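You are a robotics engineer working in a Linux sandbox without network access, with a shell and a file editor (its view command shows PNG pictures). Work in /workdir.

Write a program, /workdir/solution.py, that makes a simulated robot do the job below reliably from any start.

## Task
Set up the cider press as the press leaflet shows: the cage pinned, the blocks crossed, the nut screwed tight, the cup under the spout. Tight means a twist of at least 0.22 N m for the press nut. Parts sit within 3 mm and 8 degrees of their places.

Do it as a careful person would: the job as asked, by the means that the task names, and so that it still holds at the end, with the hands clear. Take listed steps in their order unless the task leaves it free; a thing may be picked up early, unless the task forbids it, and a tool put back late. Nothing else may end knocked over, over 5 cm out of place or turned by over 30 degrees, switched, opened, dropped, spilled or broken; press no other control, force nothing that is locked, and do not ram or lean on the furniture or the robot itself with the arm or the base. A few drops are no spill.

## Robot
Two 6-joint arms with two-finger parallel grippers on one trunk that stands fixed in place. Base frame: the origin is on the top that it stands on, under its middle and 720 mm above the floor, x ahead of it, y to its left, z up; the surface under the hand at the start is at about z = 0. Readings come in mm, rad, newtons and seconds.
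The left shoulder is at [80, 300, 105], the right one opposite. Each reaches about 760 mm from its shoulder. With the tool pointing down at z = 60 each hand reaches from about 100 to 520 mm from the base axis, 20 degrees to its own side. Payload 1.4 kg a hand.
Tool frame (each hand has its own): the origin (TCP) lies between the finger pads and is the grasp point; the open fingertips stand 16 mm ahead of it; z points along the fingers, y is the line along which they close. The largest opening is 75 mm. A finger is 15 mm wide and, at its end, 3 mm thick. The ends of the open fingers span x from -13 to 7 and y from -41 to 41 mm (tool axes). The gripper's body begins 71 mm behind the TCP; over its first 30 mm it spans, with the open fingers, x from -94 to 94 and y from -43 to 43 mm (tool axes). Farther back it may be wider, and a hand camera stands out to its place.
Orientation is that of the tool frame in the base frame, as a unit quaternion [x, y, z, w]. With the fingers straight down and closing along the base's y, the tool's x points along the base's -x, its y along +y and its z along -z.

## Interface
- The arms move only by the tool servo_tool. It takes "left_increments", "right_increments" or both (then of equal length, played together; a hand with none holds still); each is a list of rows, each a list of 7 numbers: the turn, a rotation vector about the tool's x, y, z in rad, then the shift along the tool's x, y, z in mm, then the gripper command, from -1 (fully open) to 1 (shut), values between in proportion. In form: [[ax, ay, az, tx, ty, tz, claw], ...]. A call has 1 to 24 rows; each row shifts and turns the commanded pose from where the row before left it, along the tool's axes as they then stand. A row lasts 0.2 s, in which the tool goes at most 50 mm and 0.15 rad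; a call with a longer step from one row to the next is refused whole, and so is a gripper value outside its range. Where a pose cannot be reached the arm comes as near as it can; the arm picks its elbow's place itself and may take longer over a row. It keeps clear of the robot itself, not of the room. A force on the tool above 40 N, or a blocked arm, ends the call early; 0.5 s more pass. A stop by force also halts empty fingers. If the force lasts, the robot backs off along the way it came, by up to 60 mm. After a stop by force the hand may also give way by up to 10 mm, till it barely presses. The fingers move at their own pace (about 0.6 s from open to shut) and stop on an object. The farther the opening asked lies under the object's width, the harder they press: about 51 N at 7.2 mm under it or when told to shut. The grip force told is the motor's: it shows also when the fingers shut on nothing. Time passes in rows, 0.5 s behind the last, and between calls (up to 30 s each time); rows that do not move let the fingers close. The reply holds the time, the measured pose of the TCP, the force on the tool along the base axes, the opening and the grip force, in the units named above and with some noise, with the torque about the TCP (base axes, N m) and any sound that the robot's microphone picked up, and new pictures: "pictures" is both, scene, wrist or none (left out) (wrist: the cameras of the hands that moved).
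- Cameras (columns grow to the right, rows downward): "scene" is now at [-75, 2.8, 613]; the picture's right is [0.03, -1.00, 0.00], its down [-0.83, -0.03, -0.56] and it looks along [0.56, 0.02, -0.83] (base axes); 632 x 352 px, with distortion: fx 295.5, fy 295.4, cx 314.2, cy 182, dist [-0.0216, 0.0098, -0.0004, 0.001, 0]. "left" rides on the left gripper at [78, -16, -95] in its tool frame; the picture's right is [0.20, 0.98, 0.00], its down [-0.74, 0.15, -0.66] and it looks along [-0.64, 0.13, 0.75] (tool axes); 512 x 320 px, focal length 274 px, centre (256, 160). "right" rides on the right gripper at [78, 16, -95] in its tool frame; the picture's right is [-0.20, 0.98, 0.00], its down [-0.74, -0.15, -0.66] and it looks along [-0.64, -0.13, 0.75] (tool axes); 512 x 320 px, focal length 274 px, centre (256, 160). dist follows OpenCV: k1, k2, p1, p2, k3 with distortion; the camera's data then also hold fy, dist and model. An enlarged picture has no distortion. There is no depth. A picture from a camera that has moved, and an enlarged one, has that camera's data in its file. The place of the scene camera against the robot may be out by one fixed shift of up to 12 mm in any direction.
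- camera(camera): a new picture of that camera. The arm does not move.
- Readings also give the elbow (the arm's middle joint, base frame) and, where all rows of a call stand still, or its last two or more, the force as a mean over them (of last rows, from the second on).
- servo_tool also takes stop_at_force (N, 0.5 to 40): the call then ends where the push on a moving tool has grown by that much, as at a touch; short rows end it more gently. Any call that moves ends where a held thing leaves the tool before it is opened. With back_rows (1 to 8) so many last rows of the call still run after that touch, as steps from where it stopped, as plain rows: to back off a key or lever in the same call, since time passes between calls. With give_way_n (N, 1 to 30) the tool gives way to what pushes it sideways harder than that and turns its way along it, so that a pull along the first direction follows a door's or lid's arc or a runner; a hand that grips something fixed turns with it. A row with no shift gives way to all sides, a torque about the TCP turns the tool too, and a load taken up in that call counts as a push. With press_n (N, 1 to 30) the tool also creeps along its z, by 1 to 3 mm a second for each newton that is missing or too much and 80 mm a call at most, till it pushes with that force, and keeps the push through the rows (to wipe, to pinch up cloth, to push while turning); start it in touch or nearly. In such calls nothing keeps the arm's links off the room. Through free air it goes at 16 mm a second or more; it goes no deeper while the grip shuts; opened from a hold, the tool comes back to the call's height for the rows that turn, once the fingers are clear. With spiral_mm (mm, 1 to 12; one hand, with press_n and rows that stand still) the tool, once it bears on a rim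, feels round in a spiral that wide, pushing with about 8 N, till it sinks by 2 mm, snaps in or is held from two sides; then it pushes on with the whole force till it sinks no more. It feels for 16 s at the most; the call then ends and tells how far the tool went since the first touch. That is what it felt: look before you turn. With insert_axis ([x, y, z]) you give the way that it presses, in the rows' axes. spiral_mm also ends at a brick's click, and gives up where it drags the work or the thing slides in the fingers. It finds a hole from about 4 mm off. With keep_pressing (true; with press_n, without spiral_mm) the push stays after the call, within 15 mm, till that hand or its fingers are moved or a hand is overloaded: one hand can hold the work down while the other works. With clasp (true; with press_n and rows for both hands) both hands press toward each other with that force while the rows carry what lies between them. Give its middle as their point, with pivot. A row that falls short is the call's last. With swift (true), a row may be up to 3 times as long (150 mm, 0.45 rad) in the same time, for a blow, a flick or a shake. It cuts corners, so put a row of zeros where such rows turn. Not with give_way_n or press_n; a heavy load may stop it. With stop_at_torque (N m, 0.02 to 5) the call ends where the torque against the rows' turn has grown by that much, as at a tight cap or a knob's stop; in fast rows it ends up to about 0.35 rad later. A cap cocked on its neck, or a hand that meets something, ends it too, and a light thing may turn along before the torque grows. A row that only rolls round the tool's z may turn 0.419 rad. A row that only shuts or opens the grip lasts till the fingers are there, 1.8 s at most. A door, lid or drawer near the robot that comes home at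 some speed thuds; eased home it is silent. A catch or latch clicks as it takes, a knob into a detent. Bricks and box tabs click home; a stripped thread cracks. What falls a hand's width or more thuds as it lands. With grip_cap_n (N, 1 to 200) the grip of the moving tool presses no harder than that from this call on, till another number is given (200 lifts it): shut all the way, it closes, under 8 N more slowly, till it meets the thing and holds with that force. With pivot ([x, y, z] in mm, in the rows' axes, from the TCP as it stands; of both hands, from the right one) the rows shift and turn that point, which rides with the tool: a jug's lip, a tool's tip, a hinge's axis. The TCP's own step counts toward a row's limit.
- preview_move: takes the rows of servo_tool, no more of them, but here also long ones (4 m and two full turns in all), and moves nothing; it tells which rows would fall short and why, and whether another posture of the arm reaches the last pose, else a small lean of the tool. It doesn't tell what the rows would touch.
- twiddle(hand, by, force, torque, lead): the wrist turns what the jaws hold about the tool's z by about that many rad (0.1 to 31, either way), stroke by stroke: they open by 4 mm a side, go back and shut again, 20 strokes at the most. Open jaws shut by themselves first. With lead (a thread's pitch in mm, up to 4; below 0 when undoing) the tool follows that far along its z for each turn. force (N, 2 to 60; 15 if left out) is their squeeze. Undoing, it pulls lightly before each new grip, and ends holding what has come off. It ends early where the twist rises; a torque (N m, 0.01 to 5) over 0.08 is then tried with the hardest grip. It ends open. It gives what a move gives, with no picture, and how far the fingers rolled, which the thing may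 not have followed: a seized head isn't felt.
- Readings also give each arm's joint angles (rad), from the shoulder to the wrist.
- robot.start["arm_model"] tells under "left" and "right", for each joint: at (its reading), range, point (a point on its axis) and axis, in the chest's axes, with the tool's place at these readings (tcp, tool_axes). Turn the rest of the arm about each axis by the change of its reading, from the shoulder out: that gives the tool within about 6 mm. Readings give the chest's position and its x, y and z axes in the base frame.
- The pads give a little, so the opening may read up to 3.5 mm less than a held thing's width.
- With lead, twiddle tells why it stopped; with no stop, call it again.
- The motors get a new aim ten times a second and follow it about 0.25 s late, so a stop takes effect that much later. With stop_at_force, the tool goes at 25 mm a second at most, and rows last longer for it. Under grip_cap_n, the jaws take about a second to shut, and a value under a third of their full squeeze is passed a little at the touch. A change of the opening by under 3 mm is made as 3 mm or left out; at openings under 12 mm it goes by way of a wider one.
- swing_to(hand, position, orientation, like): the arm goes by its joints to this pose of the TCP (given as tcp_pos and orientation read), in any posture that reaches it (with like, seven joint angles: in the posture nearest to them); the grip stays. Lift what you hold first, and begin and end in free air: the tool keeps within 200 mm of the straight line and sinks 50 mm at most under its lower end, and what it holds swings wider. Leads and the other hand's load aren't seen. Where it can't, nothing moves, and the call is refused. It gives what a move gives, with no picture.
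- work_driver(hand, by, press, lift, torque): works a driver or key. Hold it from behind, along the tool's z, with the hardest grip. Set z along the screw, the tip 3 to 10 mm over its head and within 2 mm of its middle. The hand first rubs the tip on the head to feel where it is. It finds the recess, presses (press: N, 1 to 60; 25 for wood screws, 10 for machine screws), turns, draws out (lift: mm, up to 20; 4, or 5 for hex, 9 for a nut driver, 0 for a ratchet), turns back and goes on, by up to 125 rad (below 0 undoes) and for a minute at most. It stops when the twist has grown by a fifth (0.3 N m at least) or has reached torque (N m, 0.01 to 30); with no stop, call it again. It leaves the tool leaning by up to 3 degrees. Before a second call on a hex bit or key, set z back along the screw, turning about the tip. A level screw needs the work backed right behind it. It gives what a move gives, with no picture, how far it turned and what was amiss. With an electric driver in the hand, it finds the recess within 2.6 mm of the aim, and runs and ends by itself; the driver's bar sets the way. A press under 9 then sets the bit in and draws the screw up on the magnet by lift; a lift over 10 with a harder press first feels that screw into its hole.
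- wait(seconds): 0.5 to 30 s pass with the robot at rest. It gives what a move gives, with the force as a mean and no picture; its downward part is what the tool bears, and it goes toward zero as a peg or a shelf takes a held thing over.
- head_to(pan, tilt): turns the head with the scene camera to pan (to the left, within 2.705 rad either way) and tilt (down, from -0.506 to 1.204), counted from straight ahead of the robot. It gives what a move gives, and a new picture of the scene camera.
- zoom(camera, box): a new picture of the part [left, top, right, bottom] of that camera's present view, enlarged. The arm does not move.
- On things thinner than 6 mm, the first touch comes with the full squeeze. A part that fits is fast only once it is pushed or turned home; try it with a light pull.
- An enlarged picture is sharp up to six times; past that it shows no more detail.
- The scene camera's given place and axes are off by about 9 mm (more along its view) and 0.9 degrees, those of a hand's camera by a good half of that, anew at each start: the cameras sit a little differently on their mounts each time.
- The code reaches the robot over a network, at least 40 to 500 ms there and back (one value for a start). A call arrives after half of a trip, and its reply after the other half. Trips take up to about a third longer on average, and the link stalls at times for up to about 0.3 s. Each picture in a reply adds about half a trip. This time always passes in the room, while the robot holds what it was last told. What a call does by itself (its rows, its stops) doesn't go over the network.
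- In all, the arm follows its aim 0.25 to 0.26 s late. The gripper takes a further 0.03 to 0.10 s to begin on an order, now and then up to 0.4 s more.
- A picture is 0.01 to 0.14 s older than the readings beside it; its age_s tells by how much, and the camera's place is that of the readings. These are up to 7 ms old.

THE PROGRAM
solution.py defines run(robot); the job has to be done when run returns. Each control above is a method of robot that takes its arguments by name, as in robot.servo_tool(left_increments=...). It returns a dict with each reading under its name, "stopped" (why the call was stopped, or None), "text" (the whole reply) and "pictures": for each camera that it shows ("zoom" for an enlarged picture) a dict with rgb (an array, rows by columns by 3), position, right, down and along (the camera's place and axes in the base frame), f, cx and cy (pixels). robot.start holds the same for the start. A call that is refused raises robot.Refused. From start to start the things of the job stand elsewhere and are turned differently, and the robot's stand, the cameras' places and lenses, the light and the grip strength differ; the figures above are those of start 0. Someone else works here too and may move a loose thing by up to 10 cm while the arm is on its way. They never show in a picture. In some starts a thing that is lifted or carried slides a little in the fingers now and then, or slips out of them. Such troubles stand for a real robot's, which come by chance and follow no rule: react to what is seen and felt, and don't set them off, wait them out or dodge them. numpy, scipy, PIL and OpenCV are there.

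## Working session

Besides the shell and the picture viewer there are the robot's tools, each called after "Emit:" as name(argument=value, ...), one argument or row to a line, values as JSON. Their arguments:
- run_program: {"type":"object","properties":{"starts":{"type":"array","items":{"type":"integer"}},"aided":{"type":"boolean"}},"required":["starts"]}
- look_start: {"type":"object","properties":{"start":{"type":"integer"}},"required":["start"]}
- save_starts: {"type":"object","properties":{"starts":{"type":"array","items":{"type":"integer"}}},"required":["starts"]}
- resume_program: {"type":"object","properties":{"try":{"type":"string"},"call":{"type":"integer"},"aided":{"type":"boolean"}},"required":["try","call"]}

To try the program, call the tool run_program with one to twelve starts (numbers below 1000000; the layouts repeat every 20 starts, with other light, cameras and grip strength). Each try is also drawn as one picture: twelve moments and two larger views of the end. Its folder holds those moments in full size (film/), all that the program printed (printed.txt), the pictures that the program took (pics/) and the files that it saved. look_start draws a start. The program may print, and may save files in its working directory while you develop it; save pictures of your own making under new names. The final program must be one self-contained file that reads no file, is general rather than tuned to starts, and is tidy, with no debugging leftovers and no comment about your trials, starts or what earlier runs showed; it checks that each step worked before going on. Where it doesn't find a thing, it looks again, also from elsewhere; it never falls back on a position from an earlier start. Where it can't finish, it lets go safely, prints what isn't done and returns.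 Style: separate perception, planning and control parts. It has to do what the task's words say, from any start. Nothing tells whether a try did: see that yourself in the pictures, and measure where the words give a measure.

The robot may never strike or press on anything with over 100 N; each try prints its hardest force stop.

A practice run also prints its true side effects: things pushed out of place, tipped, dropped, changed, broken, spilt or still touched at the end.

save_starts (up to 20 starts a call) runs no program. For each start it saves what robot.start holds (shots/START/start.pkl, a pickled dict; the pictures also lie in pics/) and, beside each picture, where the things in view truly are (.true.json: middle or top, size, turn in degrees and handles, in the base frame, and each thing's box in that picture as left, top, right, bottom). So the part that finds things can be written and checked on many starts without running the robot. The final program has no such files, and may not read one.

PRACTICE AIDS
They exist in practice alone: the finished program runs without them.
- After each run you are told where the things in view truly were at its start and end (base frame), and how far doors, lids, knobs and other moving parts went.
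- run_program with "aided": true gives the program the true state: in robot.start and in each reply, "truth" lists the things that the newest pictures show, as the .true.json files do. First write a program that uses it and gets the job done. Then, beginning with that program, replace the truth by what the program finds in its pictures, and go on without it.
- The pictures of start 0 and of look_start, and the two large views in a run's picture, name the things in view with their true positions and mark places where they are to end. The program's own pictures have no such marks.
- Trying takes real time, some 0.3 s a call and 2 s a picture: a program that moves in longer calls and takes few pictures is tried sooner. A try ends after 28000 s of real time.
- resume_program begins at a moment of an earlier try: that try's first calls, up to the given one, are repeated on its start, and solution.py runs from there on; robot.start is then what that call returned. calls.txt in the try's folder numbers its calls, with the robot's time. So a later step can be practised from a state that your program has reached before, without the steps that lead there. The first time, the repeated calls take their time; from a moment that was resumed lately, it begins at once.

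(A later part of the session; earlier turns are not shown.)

```bash
cd /workdir; cat src/e_world.py src/f_watch.py
```

```text
# ======================================================================================
# Perception: one estimate of the cameras, the arms' errors and the things
# ======================================================================================

class Filter:
    """A Kalman filter over named poses and vectors. A pose's error is a twist in its own axes.
    A linear function of the errors is a list of terms (name, matrix)."""

    def __init__(self):
        self.value, self.slot, self.cov = {}, {}, np.zeros((0, 0))

    def add(self, key, value, cov):
        if key not in self.slot:
            self.slot[key] = slice(len(self.cov), len(self.cov) + len(cov))
            self.cov = np.pad(self.cov, (0, len(cov)))
        self.value[key] = value
        self.fade(key, 0.0, cov)

    def fade(self, key, keep, cov):
        """Keeps a share of an error and adds an independent one."""
        slot = self.slot[key]
        self.cov[slot] *= keep
        self.cov[:, slot] *= keep
        self.cov[slot, slot] += cov

    def matrix(self, terms):
        H = np.zeros((len(terms[0][1]), len(self.cov)))
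        for key, block in terms:
            H[:, self.slot[key]] += block
        return H

    def spread(self, terms):
        H = self.matrix(terms)
        return H @ self.cov @ H.T

    def redefine(self, key, value, terms):
        A = np.eye(len(self.cov))
        A[self.slot[key]] = self.matrix(terms)
        self.value[key], self.cov = value, A @ self.cov @ A.T

    def update(self, terms, information, drive):
        """Takes in a measurement of the terms; `drive` is its information times its value."""
        H = self.matrix(terms)
        shared = self.cov @ H.T
        gain = shared @ np.linalg.inv(np.eye(len(H)) + information @ H @ shared)
        step, cov = gain @ drive, self.cov - gain @ information @ shared.T
        self.cov = (cov + cov.T) / 2
        for key, value in self.value.items():
            change = step[self.slot[key]]
            self.value[key] = moved(value, change) if value.ndim == 2 else value + change


class Thing:
    def __init__(self, kind):
        self.kind, self.shape, self.hand, self.lost = kind, kind.shape, None, False


def read_pose(readings, hand):
    return pose(readings[hand + "_tcp_pos"], Rotation.from_quat(readings[hand + "_orientation"]).as_matrix())


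def error_basis(q):
    """How offsets, gain errors and sag turn into errors of the joint angles."""
    sag = np.zeros((6, 3))
    sag[1, 0], sag[2, 1], sag[3, 2] = math.sin(q[1]), math.sin(q[1] + q[2]), math.sin(q[1] + q[2] + q[3])
    return np.hstack([np.eye(6), np.diag(q - [0, 0.4, 1.4, 1, np.pi / 2, 0]), sag])


class World:
    """Where everything truly is, as far as the readings and the pictures tell."""

    PLAY = variances(0.7, 0.0035)

    def __init__(self, start):
        self.filter, self.things, self.told_mount = Filter(), [], {}
        self.read, self.q, self.gap = {}, {}, {}
        self.filter.add("scene", np.eye(4), variances(11.0, 0.012))
        for hand in SIDE:
            self.told_mount[hand] = inv(read_pose(start, hand)) @ Picture(start["pictures"][hand], hand).told
            self.filter.add((hand, "mount"), self.told_mount[hand], variances([3.5, 3.5, 5], 0.007))
            self.filter.add((hand, "joints"), np.zeros(15), np.diag([0.025] * 6 + [0.012] * 9) ** 2)
            self.filter.add((hand, "play"), np.zeros(6), self.PLAY)
        self.take(start)

    def take(self, readings):
        for hand in SIDE:
            self.gap[hand] = readings[hand + "_finger_gap"]
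            self.arm_at(hand, read_pose(readings, hand), np.delete(readings[hand + "_joint angles"], 2))

    def arm_at(self, hand, T, q):
        way = twist_between(self.read.get(hand, T), T)
        way = norm(way[:3]) + 150 * norm(way[3:])
        keep = math.exp(-way / 150) * (0.97 if way > 1 else 1)
        self.filter.value[hand, "play"] *= keep
        self.filter.fade((hand, "play"), keep, (1 - keep ** 2) * self.PLAY)
        exact = inverse(hand, T)
        self.read[hand], self.q[hand] = T, q if exact is None or abs(exact - q).max() > 0.1 else exact

    # ---- the arms

    def joint_error(self, hand, q):
        return error_basis(q) @ self.filter.value[hand, "joints"]

    def joints(self, hand):
        return self.q[hand] + self.joint_error(hand, self.q[hand])

    def tool(self, hand):
        return moved(forward(hand, self.joints(hand)), self.filter.value[hand, "play"])

    def joints_to_read(self, hand, q):
        return q - self.joint_error(hand, q - self.joint_error(hand, q))

    def pose_to_read(self, hand, T):
        """What the arm reads when its tool is truly at a pose; None if that is out of reach."""
        q = inverse(hand, moved(T, -self.filter.value[hand, "play"]))
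        return None if q is None else forward(hand, self.joints_to_read(hand, q))

    def tool_terms(self, hand):
        frames = link_frames(hand, self.joints(hand))
        return [((hand, "joints"), joint_twists(hand, frames) @ error_basis(self.q[hand])),
                ((hand, "play"), adjoint(frames[-1]))]

    def doubt(self, hand):
        """The standard error of the tool's place."""
        A = adjoint(inv(self.tool(hand)))[:3]
        return math.sqrt(np.linalg.eigvalsh(self.filter.spread([(key, A @ J) for key, J in self.tool_terms(hand)]))[2])

    def robot_solids(self, hands=SIDE):
        return Solids.joined([solids for hand in hands for solids in (
            arm_solids(hand, self.joints(hand)), gripper_solids(hand, round(self.gap[hand])).at(self.tool(hand)))])

    # ---- the cameras

    def eye(self, picture):
        if picture.camera == "scene":
            return picture.told @ self.filter.value["scene"]
        return self.tool(picture.camera) @ self.filter.value[picture.camera, "mount"]

    def eye_terms(self, picture):
        own = adjoint(self.eye(picture))
        if picture.camera == "scene":
            return [("scene", own)]
        return self.tool_terms(picture.camera) + [((picture.camera, "mount"), own)]

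    # ---- the things

    def of_kind(self, *kinds):
        return [thing for thing in self.things if thing.kind in kinds]

    def pose(self, thing):
        T = self.filter.value[thing]
        return self.tool(thing.hand) @ T if thing.hand else T

    def centre(self, thing):
        return apply(self.pose(thing), thing.shape.centre)

    def solids(self, thing):
        return thing.shape.solids.at(self.pose(thing))

    def seen_terms(self, thing, picture):
        """The twist of a thing against a picture's eye, in the thing's axes."""
        A = adjoint(inv(self.pose(thing)))
        carried = self.tool_terms(thing.hand) if thing.hand else []
        return ([(thing, np.eye(6))] + [(key, A @ J) for key, J in carried]
                + [(key, -A @ J) for key, J in self.eye_terms(picture)])

    def slack(self, thing, shift, turn=None):
        """A covariance for a thing's pose; a held thing turns about the pads. A round thing's spin is left as it is."""
        turn = shift / thing.shape.levers if turn is None else np.full(3, turn)
        pivot = apply(inv(self.filter.value[thing]), PAD) if thing.hand else thing.shape.centre
        return about(pivot, variances(shift, turn * [1, 1, 1 if thing.kind.folds else 1e-3]))

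    def loosen(self, thing, shift, turn=None):
        self.filter.fade(thing, 1.0, self.slack(thing, shift, turn))

    def add(self, kind, T):
        thing = Thing(kind)
        self.filter.add(thing, T, self.slack(thing, 30, 0.15))
        self.things.append(thing)
        return thing

    def turn_frame(self, thing, spin):
        """Names a thing's pose anew, after a turn that leaves it the same."""
        self.filter.redefine(thing, self.filter.value[thing] @ spin, [(thing, adjoint(inv(spin)))])

    def attach(self, thing, hand, in_hand):
        """From now on the thing rides with the tool; the fingers have centred it."""
        thing.hand, A = hand, adjoint(inv(in_hand) @ pose(PAD))
        self.filter.add(thing, in_hand, A @ variances([1.3, 0.5, 1.3], [0.02, 0.03, 0.03]) @ A.T)

    def detach(self, thing):
        T = self.pose(thing)
        terms = [(thing, np.eye(6))] + [(key, adjoint(inv(T)) @ J) for key, J in self.tool_terms(thing.hand)]
        thing.hand = None
        self.filter.redefine(thing, T, terms)
        self.loosen(thing, 0.7, 0.02)

    def measure(self, terms, fit, picture, floor=0.25):
        """Takes in a fit. The floor stands for the errors of the shape itself."""
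        shape, eye = fit.shape, self.eye(picture)
        depth = norm(apply(fit.pose, shape.centre) - eye[:3, 3])
        error = sighting_cov(shape, fit.pose, eye, floor, floor * depth / shape.radius, 1.5 * floor / shape.levers)
        soften = np.linalg.inv(np.eye(6) + fit.information @ error)
        self.filter.update(terms, soften @ fit.information, soften @ fit.drive)

    def ground(self, points):
        boards = [self.solids(board) for board in self.of_kind(*BOARDS)]
        return Solids.joined(boards).top_under(points) if boards else np.zeros(len(points))

    def touch_down(self, thing, ground, error):
        """Takes in that a thing touches a ground, which is given as a function of points."""
        T = self.pose(thing)
        points = apply(T, thing.shape.skin)
        gaps = points[:, 2] - ground(points)
        lowest = (adjoint(inv(pose(points[gaps.argmin()]))) @ adjoint(T))[2:3]
        self.filter.update([(thing, lowest)], np.array([[error ** -2]]), np.array([-gaps.min() * error ** -2]))

    def rest(self, thing):
        """Takes in that a thing rests on the table, on a board or in a pin holder."""
        self.touch_down(thing, lambda points: 6.0, 8.0)
        T = self.pose(thing)
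        points = apply(T, thing.shape.skin[thing.shape.skin[:, 2] < 5])
        heights = np.array([self.ground(points + [x, y, 0]) for x, y in ((0, 0), (8, 0), (-8, 0), (0, 8), (0, -8))])
        if thing.kind not in PARTS:
            height, errors = 0.0, [0.3, 0.002, 0.002]
        elif thing.kind is PIN and tilt(T) < 0.3:
            height, errors = BOARD_TOP, [1.0, 0.02, 0.02]
        elif np.ptp(heights) < 2 and tilt(T) < 0.14:
            height, errors = heights.mean(), [4.0, 0.012, 0.012]
        else:
            return self.touch_down(thing, lambda points: self.ground(points).clip(max=17), 5.0)
        information = np.diag(np.array(errors) ** -2.0)
        self.filter.update([(thing, adjoint(pose(R=T[:3, :3]))[2:5])], information,
                           information @ [height - T[2, 3], T[1, 2], -T[0, 2]])


# ======================================================================================
# Perception: taking pictures, following known things and finding missing ones
# ======================================================================================

TABLE = ((60, -580), (660, 580))
SPOTS = np.array([[x, y, 15.0] for x in range(100, 600, 40) for y in range(-540, 541, 40)])
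MODEL_ERROR = {LEAFLET: 3.0, CAGE_BOARD: 1.2, BLOCK_BOARD: 2.5, CUP: 0.4}
GOOD_MATCH, SURE_FIND, LIKELY_FIND = 0.42, 0.64, 0.48


class Watcher:
    def __init__(self, robot, world):
        self.robot, self.world = robot, world
        self.scene = robot.start["pictures"]["scene"]
        self.unseen = SPOTS

    # ---- pictures

    def aim_head(self):
        self.scene = self.robot.head_to(pan=0.0, tilt=1.0)["pictures"]["scene"]

    def zoom(self, middle, half_width):
        height, width = self.scene["rgb"].shape[:2]
        half = np.array([1, height / width]) * min(half_width, width / 2)
        middle = np.clip(middle, half, [width, height] - half)
        return self.robot.zoom(camera="scene", box=[float(v) for v in (*(middle - half), *(middle + half))])["pictures"]["zoom"]

    def scene_picture(self, point, radius):
        """An enlarged view of a ball round a point."""
        view = Picture(self.scene, "scene")
        middle, depth = view.project(self.world.eye(view), point)
        return Picture(self.zoom(middle, max(1.8 * radius * view.f / depth, view.width / 12)), "scene")

    def table_picture(self):
        height, width = self.scene["rgb"].shape[:2]
        middle, f = np.array([width, height]) / 2, self.scene["f"]
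        spots = [(u * wide, v) for v, wide in ((-0.3, 0.85), (0.13, 1)) for u in (-0.68, 0.68, 0)]
        return merged_picture([self.zoom(middle, width / 2)] + [self.zoom(middle + f * np.array(s), 0.44 * f) for s in spots])

    def hand_picture(self, hand):
        picture = Picture(self.robot.camera(camera=hand)["pictures"][hand], hand)
        self.world.arm_at(hand, picture.told @ inv(self.world.told_mount[hand]), self.world.q[hand])
        return picture

    def robot_blockers(self, picture):
        world, own = self.world, picture.camera
        if own == "scene":
            return [(world.robot_solids(), 2 + max(world.doubt(hand) for hand in SIDE) / 2)]
        return [(fingers_shape(world.gap[own]).solids.at(world.tool(own)), 1.5),
                (world.robot_solids([hand for hand in SIDE if hand != own]), 6)]

    # ---- following known things

    def calibrate(self, picture):
        """The fingers in a hand's own picture tell how the camera sits on the hand."""
        world, hand = self.world, picture.camera
        eye, tool = world.eye(picture), world.tool(hand)
        terms = [((hand, "mount"), -adjoint(inv(tool) @ eye))]
        fit = Fit(fingers_shape(world.gap[hand]), tool, picture, eye, world.filter.spread(terms) + variances(0.3, 0.002))
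        if fit.match > GOOD_MATCH:
            world.measure(terms, fit, picture, 0.3)

    def observe(self, picture, focus=(), most=5):
        """Corrects the estimate by a picture. Returns the things that it clearly shows; marks those that it lacks."""
        world, robot = self.world, self.robot_blockers(picture)
        solids = {thing: world.solids(thing) for thing in world.things if not thing.lost}

        def blockers(thing):
            return robot + [(Solids.joined([s for other, s in solids.items() if other is not thing] + [STAND]), -0.3)]

        eye, size = world.eye(picture), {}
        for thing in solids:
            pixels, depth = picture.project(eye, apply(world.pose(thing), thing.shape.skin[::5]))
            inside = pixels[picture.holds(pixels) & (depth > 20)]
            if len(inside) > 2 and thing.kind is not LEAFLET:
                size[thing] = np.ptp(inside, axis=0).sum() / (4 if thing.kind in BOARDS else 1)
        others = sorted((thing for thing in size if thing not in focus and size[thing] > 25), key=lambda t: -size[t])
        self.register(picture, [thing for thing in size if not thing.hand], robot)
        shown = []
        for thing in others[:max(most - len(focus), 1)] + [thing for thing in focus if thing in size]:
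            if self.follow(thing, picture, blockers(thing), thing in focus):
                shown.append(thing)
                solids[thing] = world.solids(thing)
        return shown

    def register(self, picture, things, blockers):
        """Where the eye's place is still in doubt, all things in view are first matched as one."""
        world, eye = self.world, self.world.eye(picture)
        if not things:
            return
        anchor = min(things, key=lambda thing: norm(world.centre(thing) - apply(eye, [0, 0, 200])))
        T, terms = world.pose(anchor), world.seen_terms(anchor, picture)
        cov = world.filter.spread(terms)
        if np.trace(about(-anchor.shape.centre, cov)[:3, :3]) > 7 ** 2:
            group = Group([(thing.shape, inv(T) @ world.pose(thing)) for thing in things])
            fit = Fit(group, T, picture, eye, cov, blockers)
            if fit.match > 0.25:
                world.measure(terms, fit, picture, 1.5)

    def follow(self, thing, picture, blockers, closely):
        world = self.world
        if thing.kind in PARTS:
            world.loosen(thing, 0.15)
        T, eye, terms = world.pose(thing), world.eye(picture), world.seen_terms(thing, picture)
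        cov = world.filter.spread(terms) + world.slack(thing, 0.5)
        fit = Fit(thing.shape, T, picture, eye, cov, blockers)
        samples = fit.samples
        if len(samples) < 16:
            return False
        share = len(samples) / samples.in_view * samples.framed
        if thing.kind in PARTS and share > 0.2 and fit.match < (0.62 if closely else GOOD_MATCH):
            wider = (3, 0.12) if thing.hand else (4, None)
            again = Fit(thing.shape, T, picture, eye, cov + world.slack(thing, *wider), blockers)
            if again.match > max(fit.match + 0.1, 0.5):
                world.loosen(thing, *wider)
                fit = again
            elif fit.match < 0.25 and share > 0.35:
                thing.lost = True
        if fit.match < GOOD_MATCH - 0.08 * (thing.kind not in PARTS):
            return False
        world.measure(terms, fit, picture, MODEL_ERROR.get(thing.kind, 0.25))
        return True

    def look(self, hand, focus=()):
        return self.observe(self.hand_picture(hand), focus)

    def zoom_on(self, point, radius, focus=()):
        return self.observe(self.scene_picture(point, radius), focus)

    # ---- finding missing things

    def missing(self):
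        return [kind for kind in KINDS if len(self.world.of_kind(kind)) < kind.count]

    def survey(self):
        """Checks all known things in a picture of the whole table and searches it for the others."""
        world, picture = self.world, self.table_picture()
        for thing in world.things:
            if thing.lost:
                thing.lost = False
                world.loosen(thing, 2)
        self.observe(picture, most=len(world.things))
        world.things = [thing for thing in world.things if not thing.lost]
        self.unseen = SPOTS
        self.search(picture, TABLE)

    def search(self, picture, box):
        world, eye, robot = self.world, self.world.eye(picture), self.robot_blockers(picture)
        finder = Finder(picture, eye, box, robot + [(world.solids(thing), -0.3) for thing in world.things
                                                    if thing.kind not in BOARDS])
        found = []
        for kinds, least, tilted in ((KINDS[:-2], SURE_FIND, False), (KINDS, LIKELY_FIND, True)):
            for kind in kinds:
                while kind in self.missing() and (thing := self.find(finder, kind, least, tilted)):
                    found.append(thing)
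        for thing in sorted(found, key=lambda t: t.kind in PARTS):
            world.rest(thing)
        spots = self.unseen
        covered = ~picture.holds(picture.project(eye, spots)[0], 25) | ((spots[:, :2] < box[0]) | (spots[:, :2] > box[1])).any(1)
        for solids, margin in finder.blockers:
            covered |= solids.hide(spots, eye[:3, 3], margin + 10)
        taken = Solids.joined([STAND] + [world.solids(thing) for thing in world.of_kind(PRESS, LEAFLET)]).top_under(spots) > 0
        self.unseen = spots[covered & ~taken]

    def find(self, finder, kind, least, tilted):
        world, picture = self.world, finder.picture
        known = [world.centre(thing) for thing in world.of_kind(kind)]
        fit = finder.best(kind, known, tilted)
        if fit.evidence < least:
            return None
        if kind in HALVES and all(half in self.missing() for half in HALVES):
            kind = max(HALVES, key=lambda half: finder.mark(half, fit.pose))
        thing = world.add(kind, world.eye(picture) @ inv(finder.eye) @ fit.pose)
        fit.drive = fit.drive - fit.information @ fit.twist
        world.measure(world.seen_terms(thing, picture), fit, picture, MODEL_ERROR.get(kind, 0.25))
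        if kind not in BOARDS:
            finder.explain(kind.shape.solids.at(fit.pose))
        return thing
```

```bash
cd /workdir; cat src/g_plan.py src/h_control.py
```

```text
# ======================================================================================
# Planning: grips, places and routes
# ======================================================================================

PARK = np.array([0.0, -0.55, 1.65, 0.65, np.pi / 2, 0.0])
LEANS = np.radians(np.arange(-48, 49, 6))
PICK_ROOM, RELEASE_ROOM = 16, 6  # how much wider than the thing the fingers open


class Trouble(Exception):
    """A step did not go as planned."""


def room_solids():
    """The table top and the shelves beside it."""
    s = Shape()
    s.brick((-300, 900), (-900, 900), (-200, 0), slack=-2.5)
    s.brick((-300, 900), (-900, -650), (0, 900))
    return Solids.joined([s.finish().solids, STAND])


ROOM = room_solids()


def turns(count):
    return [pose(R=rz(2 * np.pi * n / count)) for n in range(count)]


def spins(kind):
    """The turns after which a thing is the same for the hand."""
    return turns(kind.folds or 24)


class Grip:
    """A way to hold a thing: the tool's pose in the thing's frame, and the width between the pads."""

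    def __init__(self, tool, width, cost=0.0):
        self.tool, self.width, self.cost = tool, width, cost

    def opening(self, room):
        return min(round(self.width + room), 75)


def holds(kind):
    """Where the pads may take a thing: (point, heading of the fingers' flat side, width, cost)."""
    if kind in HALVES:
        return [((70.26 * math.cos(a), 70.26 * math.sin(a), 85 - depth), a + side, 10, 0.7 * (a - np.pi / 2) ** 2 + 3 / depth)
                for a in np.radians(np.arange(10, 180, 20)) for side in (np.pi / 2, -np.pi / 2) for depth in (8, 11)]
    if kind is LID:
        return [((0, KNOB_Y, 21.5), heading(T), 15, 0) for T in turns(24)]
    if kind is BLOCK:
        return [((x, 0, z), 0, 22, (x / 45) ** 2 + z / 30) for x in range(-30, 31, 6) for z in (13, 16.5)]
    if kind is PLATE:
        return [((x, 0, 6.5), 0, 48, (x / 30) ** 2) for x in (0, 10, -10, 20, -20, 30, -30)]
    if kind is NUT:
        return [((0, 0, 15), yaw, 31, yaw ** 2) for yaw in (0, 0.3, -0.3, 0.6, -0.6)]
    height, width = {PIN: (62, 17), WASHER: (5.5, 35), CUP: (27, 56)}[kind]
    return [((0, 0, height), 0, width, 0)]


@functools.lru_cache(None)
def grips(kind):
    found = []
    for ((x, y, z), yaw, width, cost), lean in itertools.product(holds(kind), LEANS):
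        under_pad = 5.7 * abs(math.sin(lean)) + 4 * math.cos(lean)
        tool = tool_pose([x, y, max(z, under_pad + 1.2)], yaw, lean) @ pose(-PAD)
        if gripper_solids("left", width + 1).at(tool).gap_to(kind.shape.solids, 2) > -1.2:
            found.append(Grip(tool, width, cost + (lean - 0.1) ** 2))
    return found


def swung(q, angle):
    """The posture with the whole arm swung up about the shoulder."""
    return np.maximum(q - [0, angle, 0, 0, 0, 0], np.minimum(JOINT_LOW + 0.6, q))


def raised(hand, q, height):
    """The posture with the pads straight above where they are. The arm needs the tool to lean outward for that."""
    frames = link_frames(hand, q)
    pads, across = frames[-1] @ pose(PAD), frames[0][:3, 1]
    higher = inverse(hand, pose(pads[:3, 3] + height * UP, rot(-across * height / 400) @ pads[:3, :3]) @ pose(-PAD))
    return higher if joint_room(higher) > min(0.03, joint_room(q) - 0.02) else swung(q, height / 350)


def near_pose(T):
    """From here the open hand goes straight to a grip."""
    closing = T[:3, 1]
    return shifted(T, 24 * unit(UP - closing[2] * closing))


def hover_pose(hand, T):
    """From here the hand's camera has a good view of a grip."""
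    near = near_pose(T)
    back, q = near @ pose([0, 0, -42]), inverse(hand, near)
    return back if q is None or posture_cost(inverse(hand, back)) < np.inf else forward(hand, raised(hand, q, 38))


def posture_cost(q):
    room = joint_room(q)
    if room < 0.06 or abs(q[4] - np.pi / 2) > 1.1:
        return np.inf
    return 12 * max(0.25 - room, 0) ** 2 + 0.15 * (q[4] - np.pi / 2) ** 2 + 0.03 * q[5] ** 2 + 0.6 * max(1.1 - q[2], 0)


def clearance(hand, q, gap, obstacles, load=None, most=30.0):
    """The free room round an arm and its load, which is given in tool axes."""
    frames = link_frames(hand, q)
    links = [link.at(F) for link, F in zip(LINKS, frames)]
    front = [solids.at(frames[-1]) for solids in (gripper_solids(hand, gap), load) if solids]
    room = min(solids.gap_to(obstacles, most) for solids in front + [Solids.joined(links[1:])])
    trunk = Solids.joined(links[:3])
    return min(room, *(solids.gap_to(trunk, most) + 8 for solids in front))


class Site:
    """Where a thing is taken up or put down: its equivalent poses, the shifts by which it comes or goes,
    and the turn that it gets there."""

    def __init__(self, planner, thing, poses, way, room, turn=0.0):
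        self.thing, self.poses, self.way, self.room = thing, poses, way, room
        self.turn = pose(R=rz(turn))
        self.obstacles = {hand: planner.obstacles(hand, [thing]) for hand in SIDE}
        self.reach, self.best = functools.lru_cache(None)(self.reach), functools.lru_cache(None)(self.best)

    def reach(self, hand, grip):
        """The poses that the arm reaches with this grip, as (cost, index), the cheapest first."""
        found = []
        for index, T in enumerate(self.poses):
            tool, cost = T @ grip.tool, 0.0
            if tool[2, 2] < -0.6:
                for spot in (shifted(tool, self.way[0]), shifted(T @ self.turn @ grip.tool, 24 * UP), tool):
                    cost = max(cost, posture_cost(inverse(hand, spot))) if cost < np.inf else cost
                found.append((cost, index))
        return sorted(f for f in found if f[0] < np.inf)

    def bound(self, hand, grip):
        return min(self.reach(hand, grip), default=[np.inf])[0]

    def clearance(self, hand, grip, T):
        tool, own = T @ grip.tool, self.thing.shape.solids.at(T)
        wide, least = grip.opening(self.room), 8.0
        checks = [(tool, wide, 0)] + [(shifted(tool, shift), round(grip.width), 0) for shift in self.way]
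        for spot, gap, wanted in checks + [(near_pose(tool), wide, 2), (hover_pose(hand, tool), wide, 5)]:
            q = inverse(hand, spot)
            least = min(least, -9 if q is None else clearance(hand, q, gap, self.obstacles[hand], most=14) - wanted)
            if least < -1:
                return least
        return min(least, *(gripper_solids(hand, wide).at(spot).gap_to(own, 8) + 1.5 for spot in (tool, near_pose(tool))))

    def best(self, hand, grip):
        """The cost and the pose with which this grip does best here."""
        best = (np.inf, None)
        for cost, index in self.reach(hand, grip):
            if cost >= best[0]:
                break
            room = self.clearance(hand, grip, self.poses[index])
            cost += 0.06 * max(5 - room, 0) ** 2 if room > -1 else np.inf
            best = min(best, (cost, index), key=lambda b: b[0])
        return best


def cheapest(sites, choices, limit=np.inf, count=1):
    """The few (cost, hand, grip) that do best at all these sites."""
    bounds = []
    for hand, grip in choices:
        bound = grip.cost
        for site in sites:
            bound += site.bound(hand, grip) if bound < limit else 0
        bounds.append((bound, hand, grip))
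    found = []
    for bound, hand, grip in sorted(bounds, key=lambda b: b[0]):
        if bound >= (found[-1][0] if len(found) == count else limit):
            break
        cost = grip.cost
        for site in sites:
            cost += site.best(hand, grip)[0] if cost < limit else 0
        if cost < limit:
            found = sorted(found + [(cost, hand, grip)], key=lambda f: f[0])[:count]
    return found


class Transfer:
    """One hand takes a thing; `spot` is where it puts it down to take it anew, if it has to."""

    def __init__(self, cost, hand, grip, pick, spot=None):
        self.cost, self.hand, self.grip, self.thing, self.spot = cost, hand, grip, pick.thing, spot
        self.spin = spins(self.thing.kind)[pick.best(hand, grip)[1]]


class Planner:
    REGRIP_COST = 1.6

    def __init__(self, world):
        self.world = world

    def obstacles(self, hand, apart=(), parked=True):
        """What an arm has to keep clear of. The other arm counts as parked, or else as it stands."""
        world, other = self.world, next(h for h in SIDE if h != hand)
        parts = [ROOM] + ([arm_solids(other, PARK)] if parked else [world.robot_solids([other])])
        for thing in world.things:
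            if thing not in apart and not thing.hand:
                solids = world.solids(thing)
                solids.slack = solids.slack - 2.5 * (thing.kind in BOARDS)
                parts.append(solids)
        return Solids.joined(parts)

    def lift(self, thing):
        """The shifts by which a thing leaves its place, the last one first."""
        T = self.world.pose(thing)
        if thing.kind is PIN and tilt(T) < 0.3:
            return [55 * T[:3, 2], 36 * T[:3, 2]]
        return [30 * UP]

    def pick_site(self, thing):
        return Site(self, thing, [self.world.pose(thing) @ spin for spin in spins(thing.kind)], self.lift(thing), PICK_ROOM)

    def spot_site(self, thing, spot, room=PICK_ROOM):
        return Site(self, thing, [spot @ spin for spin in spins(thing.kind)], [30 * UP], room)

    def spots(self, thing):
        """Free and level places where a thing may be put down: a few for each heading."""
        world, shape = self.world, thing.shape
        others = Solids.joined([STAND] + [world.solids(t) for t in world.things if t is not thing and t.kind not in BOARDS])
        grid = np.array([[x, y, 0.0] for x in range(150, 500, 25) for y in range(-450, 451, 25)])
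        foot = shape.skin[shape.skin[:, 2] < 5][::3]
        for turn in turns(12)[:12 // (thing.kind.folds or 12)]:
            taken = []
            for middle, count in (([290, 40, 0], 3), (world.centre(thing) * [1, 1, 0], 5)):
                for point in grid[np.argsort(np.linalg.norm(grid - middle, axis=1))[:250]]:
                    if len(taken) < count and all(norm(point - other) > 60 for other in taken):
                        T = shifted(turn, point - apply(turn, shape.centre * [1, 1, 0]))
                        if shape.solids.at(shifted(T, 5 * UP)).gap_to(others, 16) > 15:
                            heights = np.array([world.ground(apply(T, foot) + 10 * spin[:3, 0]) for spin in turns(4)])
                            if np.ptp(heights) < 2.5:
                                taken.append(point)
                                yield shifted(T, heights.mean() * UP)

    def transfer(self, thing, place, avoid=()):
        """The best way to bring a thing to a site, with a stop on the table if need be; None if there is none."""
        pick = self.pick_site(thing)
        choices = [(hand, grip) for hand in SIDE for grip in grips(thing.kind) if (hand, grip) not in avoid]
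        best = next((Transfer(*found, pick) for found in cheapest([place, pick], choices)), None)
        if thing.kind is PIN or (best and best.cost < self.REGRIP_COST + 1):
            return best
        firsts, seconds = ([found for hand in SIDE for found in cheapest([site], [c for c in choices if c[0] == hand], count=14)]
                           for site in (pick, place))
        for spot in self.spots(thing) if firsts and seconds else ():
            limit = (best.cost if best else np.inf) - self.REGRIP_COST
            site = self.spot_site(thing, spot)
            for later, _, _ in cheapest([site, place], [f[1:] for f in seconds], limit - min(f[0] for f in firsts)):
                for cost, hand, grip in cheapest([site, pick], [f[1:] for f in firsts], limit - later):
                    best = Transfer(cost + later + self.REGRIP_COST, hand, grip, pick, spot)
        return best

    def route(self, hand, goal, load=None):
        """The postures by which an arm gets to a goal posture, each with its share of the wanted room."""
        world = self.world
        start, obstacles = world.joints(hand), self.obstacles(hand, parked=False)
        solids = load and load.shape.solids.at(world.filter.value[load])
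        wanted, gap = 16 + 2 * min(world.doubt(hand), 15), round(world.gap[hand])

        @functools.lru_cache(None)
        def room(q):
            return clearance(hand, np.array(q), gap, obstacles, solids, wanted)

        least, best = min(room(tuple(start)), room(tuple(goal)), 6) - 2, (np.inf, None)
        vias = [[(height, raised(hand, q, height)) for height in (0, 30, 60, 100, 150, 220)]
                + [(40 + 400 * angle, swung(q, angle)) for angle in (0.2, 0.4, 0.7, 1.2)] for q in (start, goal)]
        for (a, first), (b, second) in sorted(itertools.product(*vias), key=lambda pair: pair[0][0] + pair[1][0]):
            corners, cost, chain = [start, first, second, goal], 0.06 * (a + b), []
            for A, B in zip(corners, corners[1:]):
                steps = math.ceil(norm((B - A) * [500, 500, 400, 250, 200, 110]) / 18 - 0.01)
                chain += [tuple(A + (B - A) * (n + 1) / steps) for n in range(steps)]
            for q in chain[2::4] + chain[::4] + chain[1::2]:
                if cost < best[0]:
                    cost += 14 * (1 - room(q) / wanted) ** 2 if room(q) > least else np.inf
            best = min(best, (cost, chain), key=lambda c: c[0])
        if best[1] is None:
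            raise Trouble("there is no free route")
        return [(np.array(q), room(q) / wanted) for q in best[1]]

    def view(self, hand, point, distance=330.0):
        """A posture with room to spare from which the hand's camera sees a point; None if there is none."""
        obstacles, mount = self.obstacles(hand), self.world.filter.value[hand, "mount"]
        outward = math.atan2(point[1] - 300 * SIDE[hand], point[0] - 60)
        others = [self.world.solids(t) for t in self.world.things if norm(self.world.centre(t) - point) > 60]
        blockers, found = Solids.joined(others + [STAND]), []
        for turn, lean, far in itertools.product((0, 0.5, -0.5, 1, -1, 1.6, -1.6), (0.15, 0.4, 0.65, -0.15), (1, 0.8, 1.25)):
            T = tool_pose([0, 0, 0], outward + turn, lean)
            T = shifted(T, point - apply(T @ mount, np.array([0, 0.2, 1]) * distance * far))
            q = inverse(hand, T)
            if posture_cost(q) < np.inf and not blockers.hide(np.array([point]), apply(T, mount[:3, 3]))[0]:
                found.append((posture_cost(q) + 0.2 * abs(turn) + lean ** 2 + abs(far - 1), tuple(q)))
        wanted = 20 + 2 * min(self.world.doubt(hand), 15)
        return next((np.array(q) for _, q in sorted(found) if clearance(hand, np.array(q), 75, obstacles, most=60) > wanted), None)


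class Step:
    """One part's place in the frame of the press, and the shifts (in the part's frame) by which it gets there."""

    def __init__(self, name, kind, at, yaw, way):
        self.name, self.kind, self.place, self.way = name, kind, pose(at, rz(yaw)), np.array(way, float)
        self.thing = None


LID_TOP, PLATE_TOP, WASHER_TOP = POMACE + 11.1, POMACE + 67.1, POMACE + 77.1
CUP_OUT, BLOCK_OUT = 140.5, 32.0


def leaflet_steps():
    half_way, lid_way = [(0, 12, 78), (0, 12, 25), (0, 12, 4), (0, 0, 2.5)], [(0, 14, 54), (0, 0.5, 33), (0, 0.5, 6)]
    block_way, pin_foot = [(0, 0, 27), (0, 0, 4)], FLOOR + HIGH_EYE[1] - PIN_SHAFT
    return [Step("the low-eyed cage half", LOW_HALF, (0, 0, FLOOR), 0, half_way),
            Step("the high-eyed cage half", HIGH_HALF, (0, 0, FLOOR), np.pi, half_way),
            *(Step("a locking pin", PIN, (x, 0, pin_foot), 0, [(0, 0, 64), (0, 0, 43)]) for x in (EYE_X, -EYE_X)),
            *(Step("a lid", LID, (0, 0, POMACE), yaw, lid_way) for yaw in (-np.pi / 2, np.pi / 2)),
            *(Step("a lower block", BLOCK, (0, y, LID_TOP), 0, block_way) for y in (BLOCK_OUT, -BLOCK_OUT)),
            *(Step("an upper block", BLOCK, (x, 0, LID_TOP + 22), np.pi / 2, block_way) for x in (BLOCK_OUT, -BLOCK_OUT)),
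            Step("the thrust plate", PLATE, (0, 0, LID_TOP + 44), 0, [(0, 0, 64), (0, 0, 49), (0, 0, 5)]),
            Step("the washer", WASHER, (0, 0, PLATE_TOP), 0, [(0, 0, 52), (0, 0, 37), (0, 0, 5)]),
            Step("the press nut", NUT, (0, 0, SPINDLE_TOP - 4), 0, [(0, 0, 22), (0, 0, 7)]),
            Step("the cup", CUP, (-CUP_OUT, 0, 0), 0, [(-28, 0, 70), (-28, 0, 3), (0, 0, 3)])]


# ======================================================================================
# Control: moving the arms and the fingers
# ======================================================================================

FAST, CARRY, STEADY, SLOW = 44.0, 32.0, 12.0, 5.0  # mm a row; 330 mm count as one rad
MOST_ROWS, TOUCH = 24, 18.0


def row_time(A, B, pace):
    twist = twist_between(A, B)
    return max(norm(twist[:3]), 330 * norm(twist[3:])) / pace


def paced(start, legs):
    """Poses a row apart, through legs (pose, pace), starting and ending gently. Also gives the legs left over."""
    poses, times = [start], [0.0]
    while legs and times[-1] < MOST_ROWS - 6:
        T, pace = legs[0]
        time, left = row_time(poses[-1], T, pace), MOST_ROWS - 4 - times[-1]
        poses.append(T if time <= left else moved(poses[-1], twist_between(poses[-1], T) * left / time))
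        times.append(times[-1] + min(time, left) + 1e-9)
        legs = legs[1:] if time <= left else legs
    ramp = min(2.5, times[-1] / 2)
    middles = np.arange(math.ceil(times[-1] + ramp + 0.2)) + 0.5
    speeds = np.minimum(np.minimum(middles, middles[::-1]), max(ramp, 0.5))
    at = np.interp(np.cumsum(speeds) / speeds.sum() * times[-1], times, np.arange(len(times))).clip(max=len(times) - 1 - 1e-9)
    return [moved(poses[int(a)], twist_between(poses[int(a)], poses[int(a) + 1]) * (a % 1)) for a in at], legs


class Arms:
    def __init__(self, robot, world):
        self.robot, self.world = robot, world
        self.claw = {hand: -1.0 for hand in SIDE}
        self.load = {hand: None for hand in SIDE}
        self.width = {hand: 0.0 for hand in SIDE}

    def play(self, hand, poses, **options):
        """Sends the arm through poses as it reads them, one a row. Tells whether it was stopped."""
        twists = [twist_between(A, B) for A, B in zip([self.world.read[hand]] + poses, poses)]
        rows = [[*map(float, twist[3:]), *map(float, twist[:3]), self.claw[hand]] for twist in twists]
        try:
            self.reply = self.robot.servo_tool(**{hand + "_increments": rows}, **options)
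        except self.robot.Refused as refusal:
            raise Trouble(f"a move was refused ({refusal})")
        self.world.take(self.reply)
        thing = self.load[hand]
        if thing and self.world.gap[hand] < min(self.width[hand] / 2, 6):
            self.unload(hand)
            thing.lost = True
            raise Trouble(f"the {thing.kind.name} slipped out of the fingers")
        return bool(self.reply["stopped"])

    def follow(self, hand, legs, **options):
        while legs:
            poses, legs = paced(self.world.read[hand], legs)
            if self.play(hand, poses, **options):
                return True
        return False

    def travel(self, hand, route):
        top = CARRY if self.load[hand] else FAST
        if self.follow(hand, [(forward(hand, self.world.joints_to_read(hand, q)), np.clip(top * room, STEADY, top))
                              for q, room in route]):
            raise Trouble("the arm was stopped on its way")

    def glide(self, hand, poses, pace=STEADY, **options):
        """Moves the tool straight through true poses. Tells whether it was stopped."""
        poses = [self.world.pose_to_read(hand, T) for T in poses]
        if any(T is None for T in poses):
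            raise Trouble("a pose is out of reach")
        return self.follow(hand, [(T, pace) for T in poses], **options)

    def miss(self, hand, T):
        """How far the pads are from where this tool pose has them; a turn counts with a lever of 50 mm."""
        twist = twist_between(self.world.tool(hand) @ pose(PAD), T @ pose(PAD))
        return math.hypot(norm(twist[:3]), 50 * norm(twist[3:]))

    def settle(self, hand, T, within, tries=2):
        """The joints are soft: in free air, what is left of a move is made up for."""
        for _ in range(tries):
            if self.miss(hand, T) > within:
                self.glide(hand, [T], SLOW)

    def set_gap(self, hand, gap):
        self.claw[hand] = float(np.clip(1 - gap / 37.5, -1, 1))

    def move_fingers(self, hand, gap, **options):
        self.set_gap(hand, gap)
        self.play(hand, [self.world.read[hand]], **options)

    def grasp(self, hand, thing, grip, cap):
        """Shuts the fingers on a thing that lies between them as the grip has it."""
        world = self.world
        self.move_fingers(hand, 0, grip_cap_n=cap)
        if not -5 < world.gap[hand] - grip.width < 3.5:
            raise Trouble(f"the fingers did not shut well on the {thing.kind.name}")
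        off = apply(inv(world.tool(hand)) @ world.pose(thing) @ grip.tool, PAD) - PAD
        world.attach(thing, hand, pose(off * [1, 0, 1]) @ inv(grip.tool))
        self.load[hand], self.width[hand] = thing, grip.width

    def unload(self, hand):
        self.world.detach(self.load[hand])
        self.load[hand] = None

    def release(self, hand):
        self.unload(hand)
        self.move_fingers(hand, self.width[hand] + RELEASE_ROOM)
```

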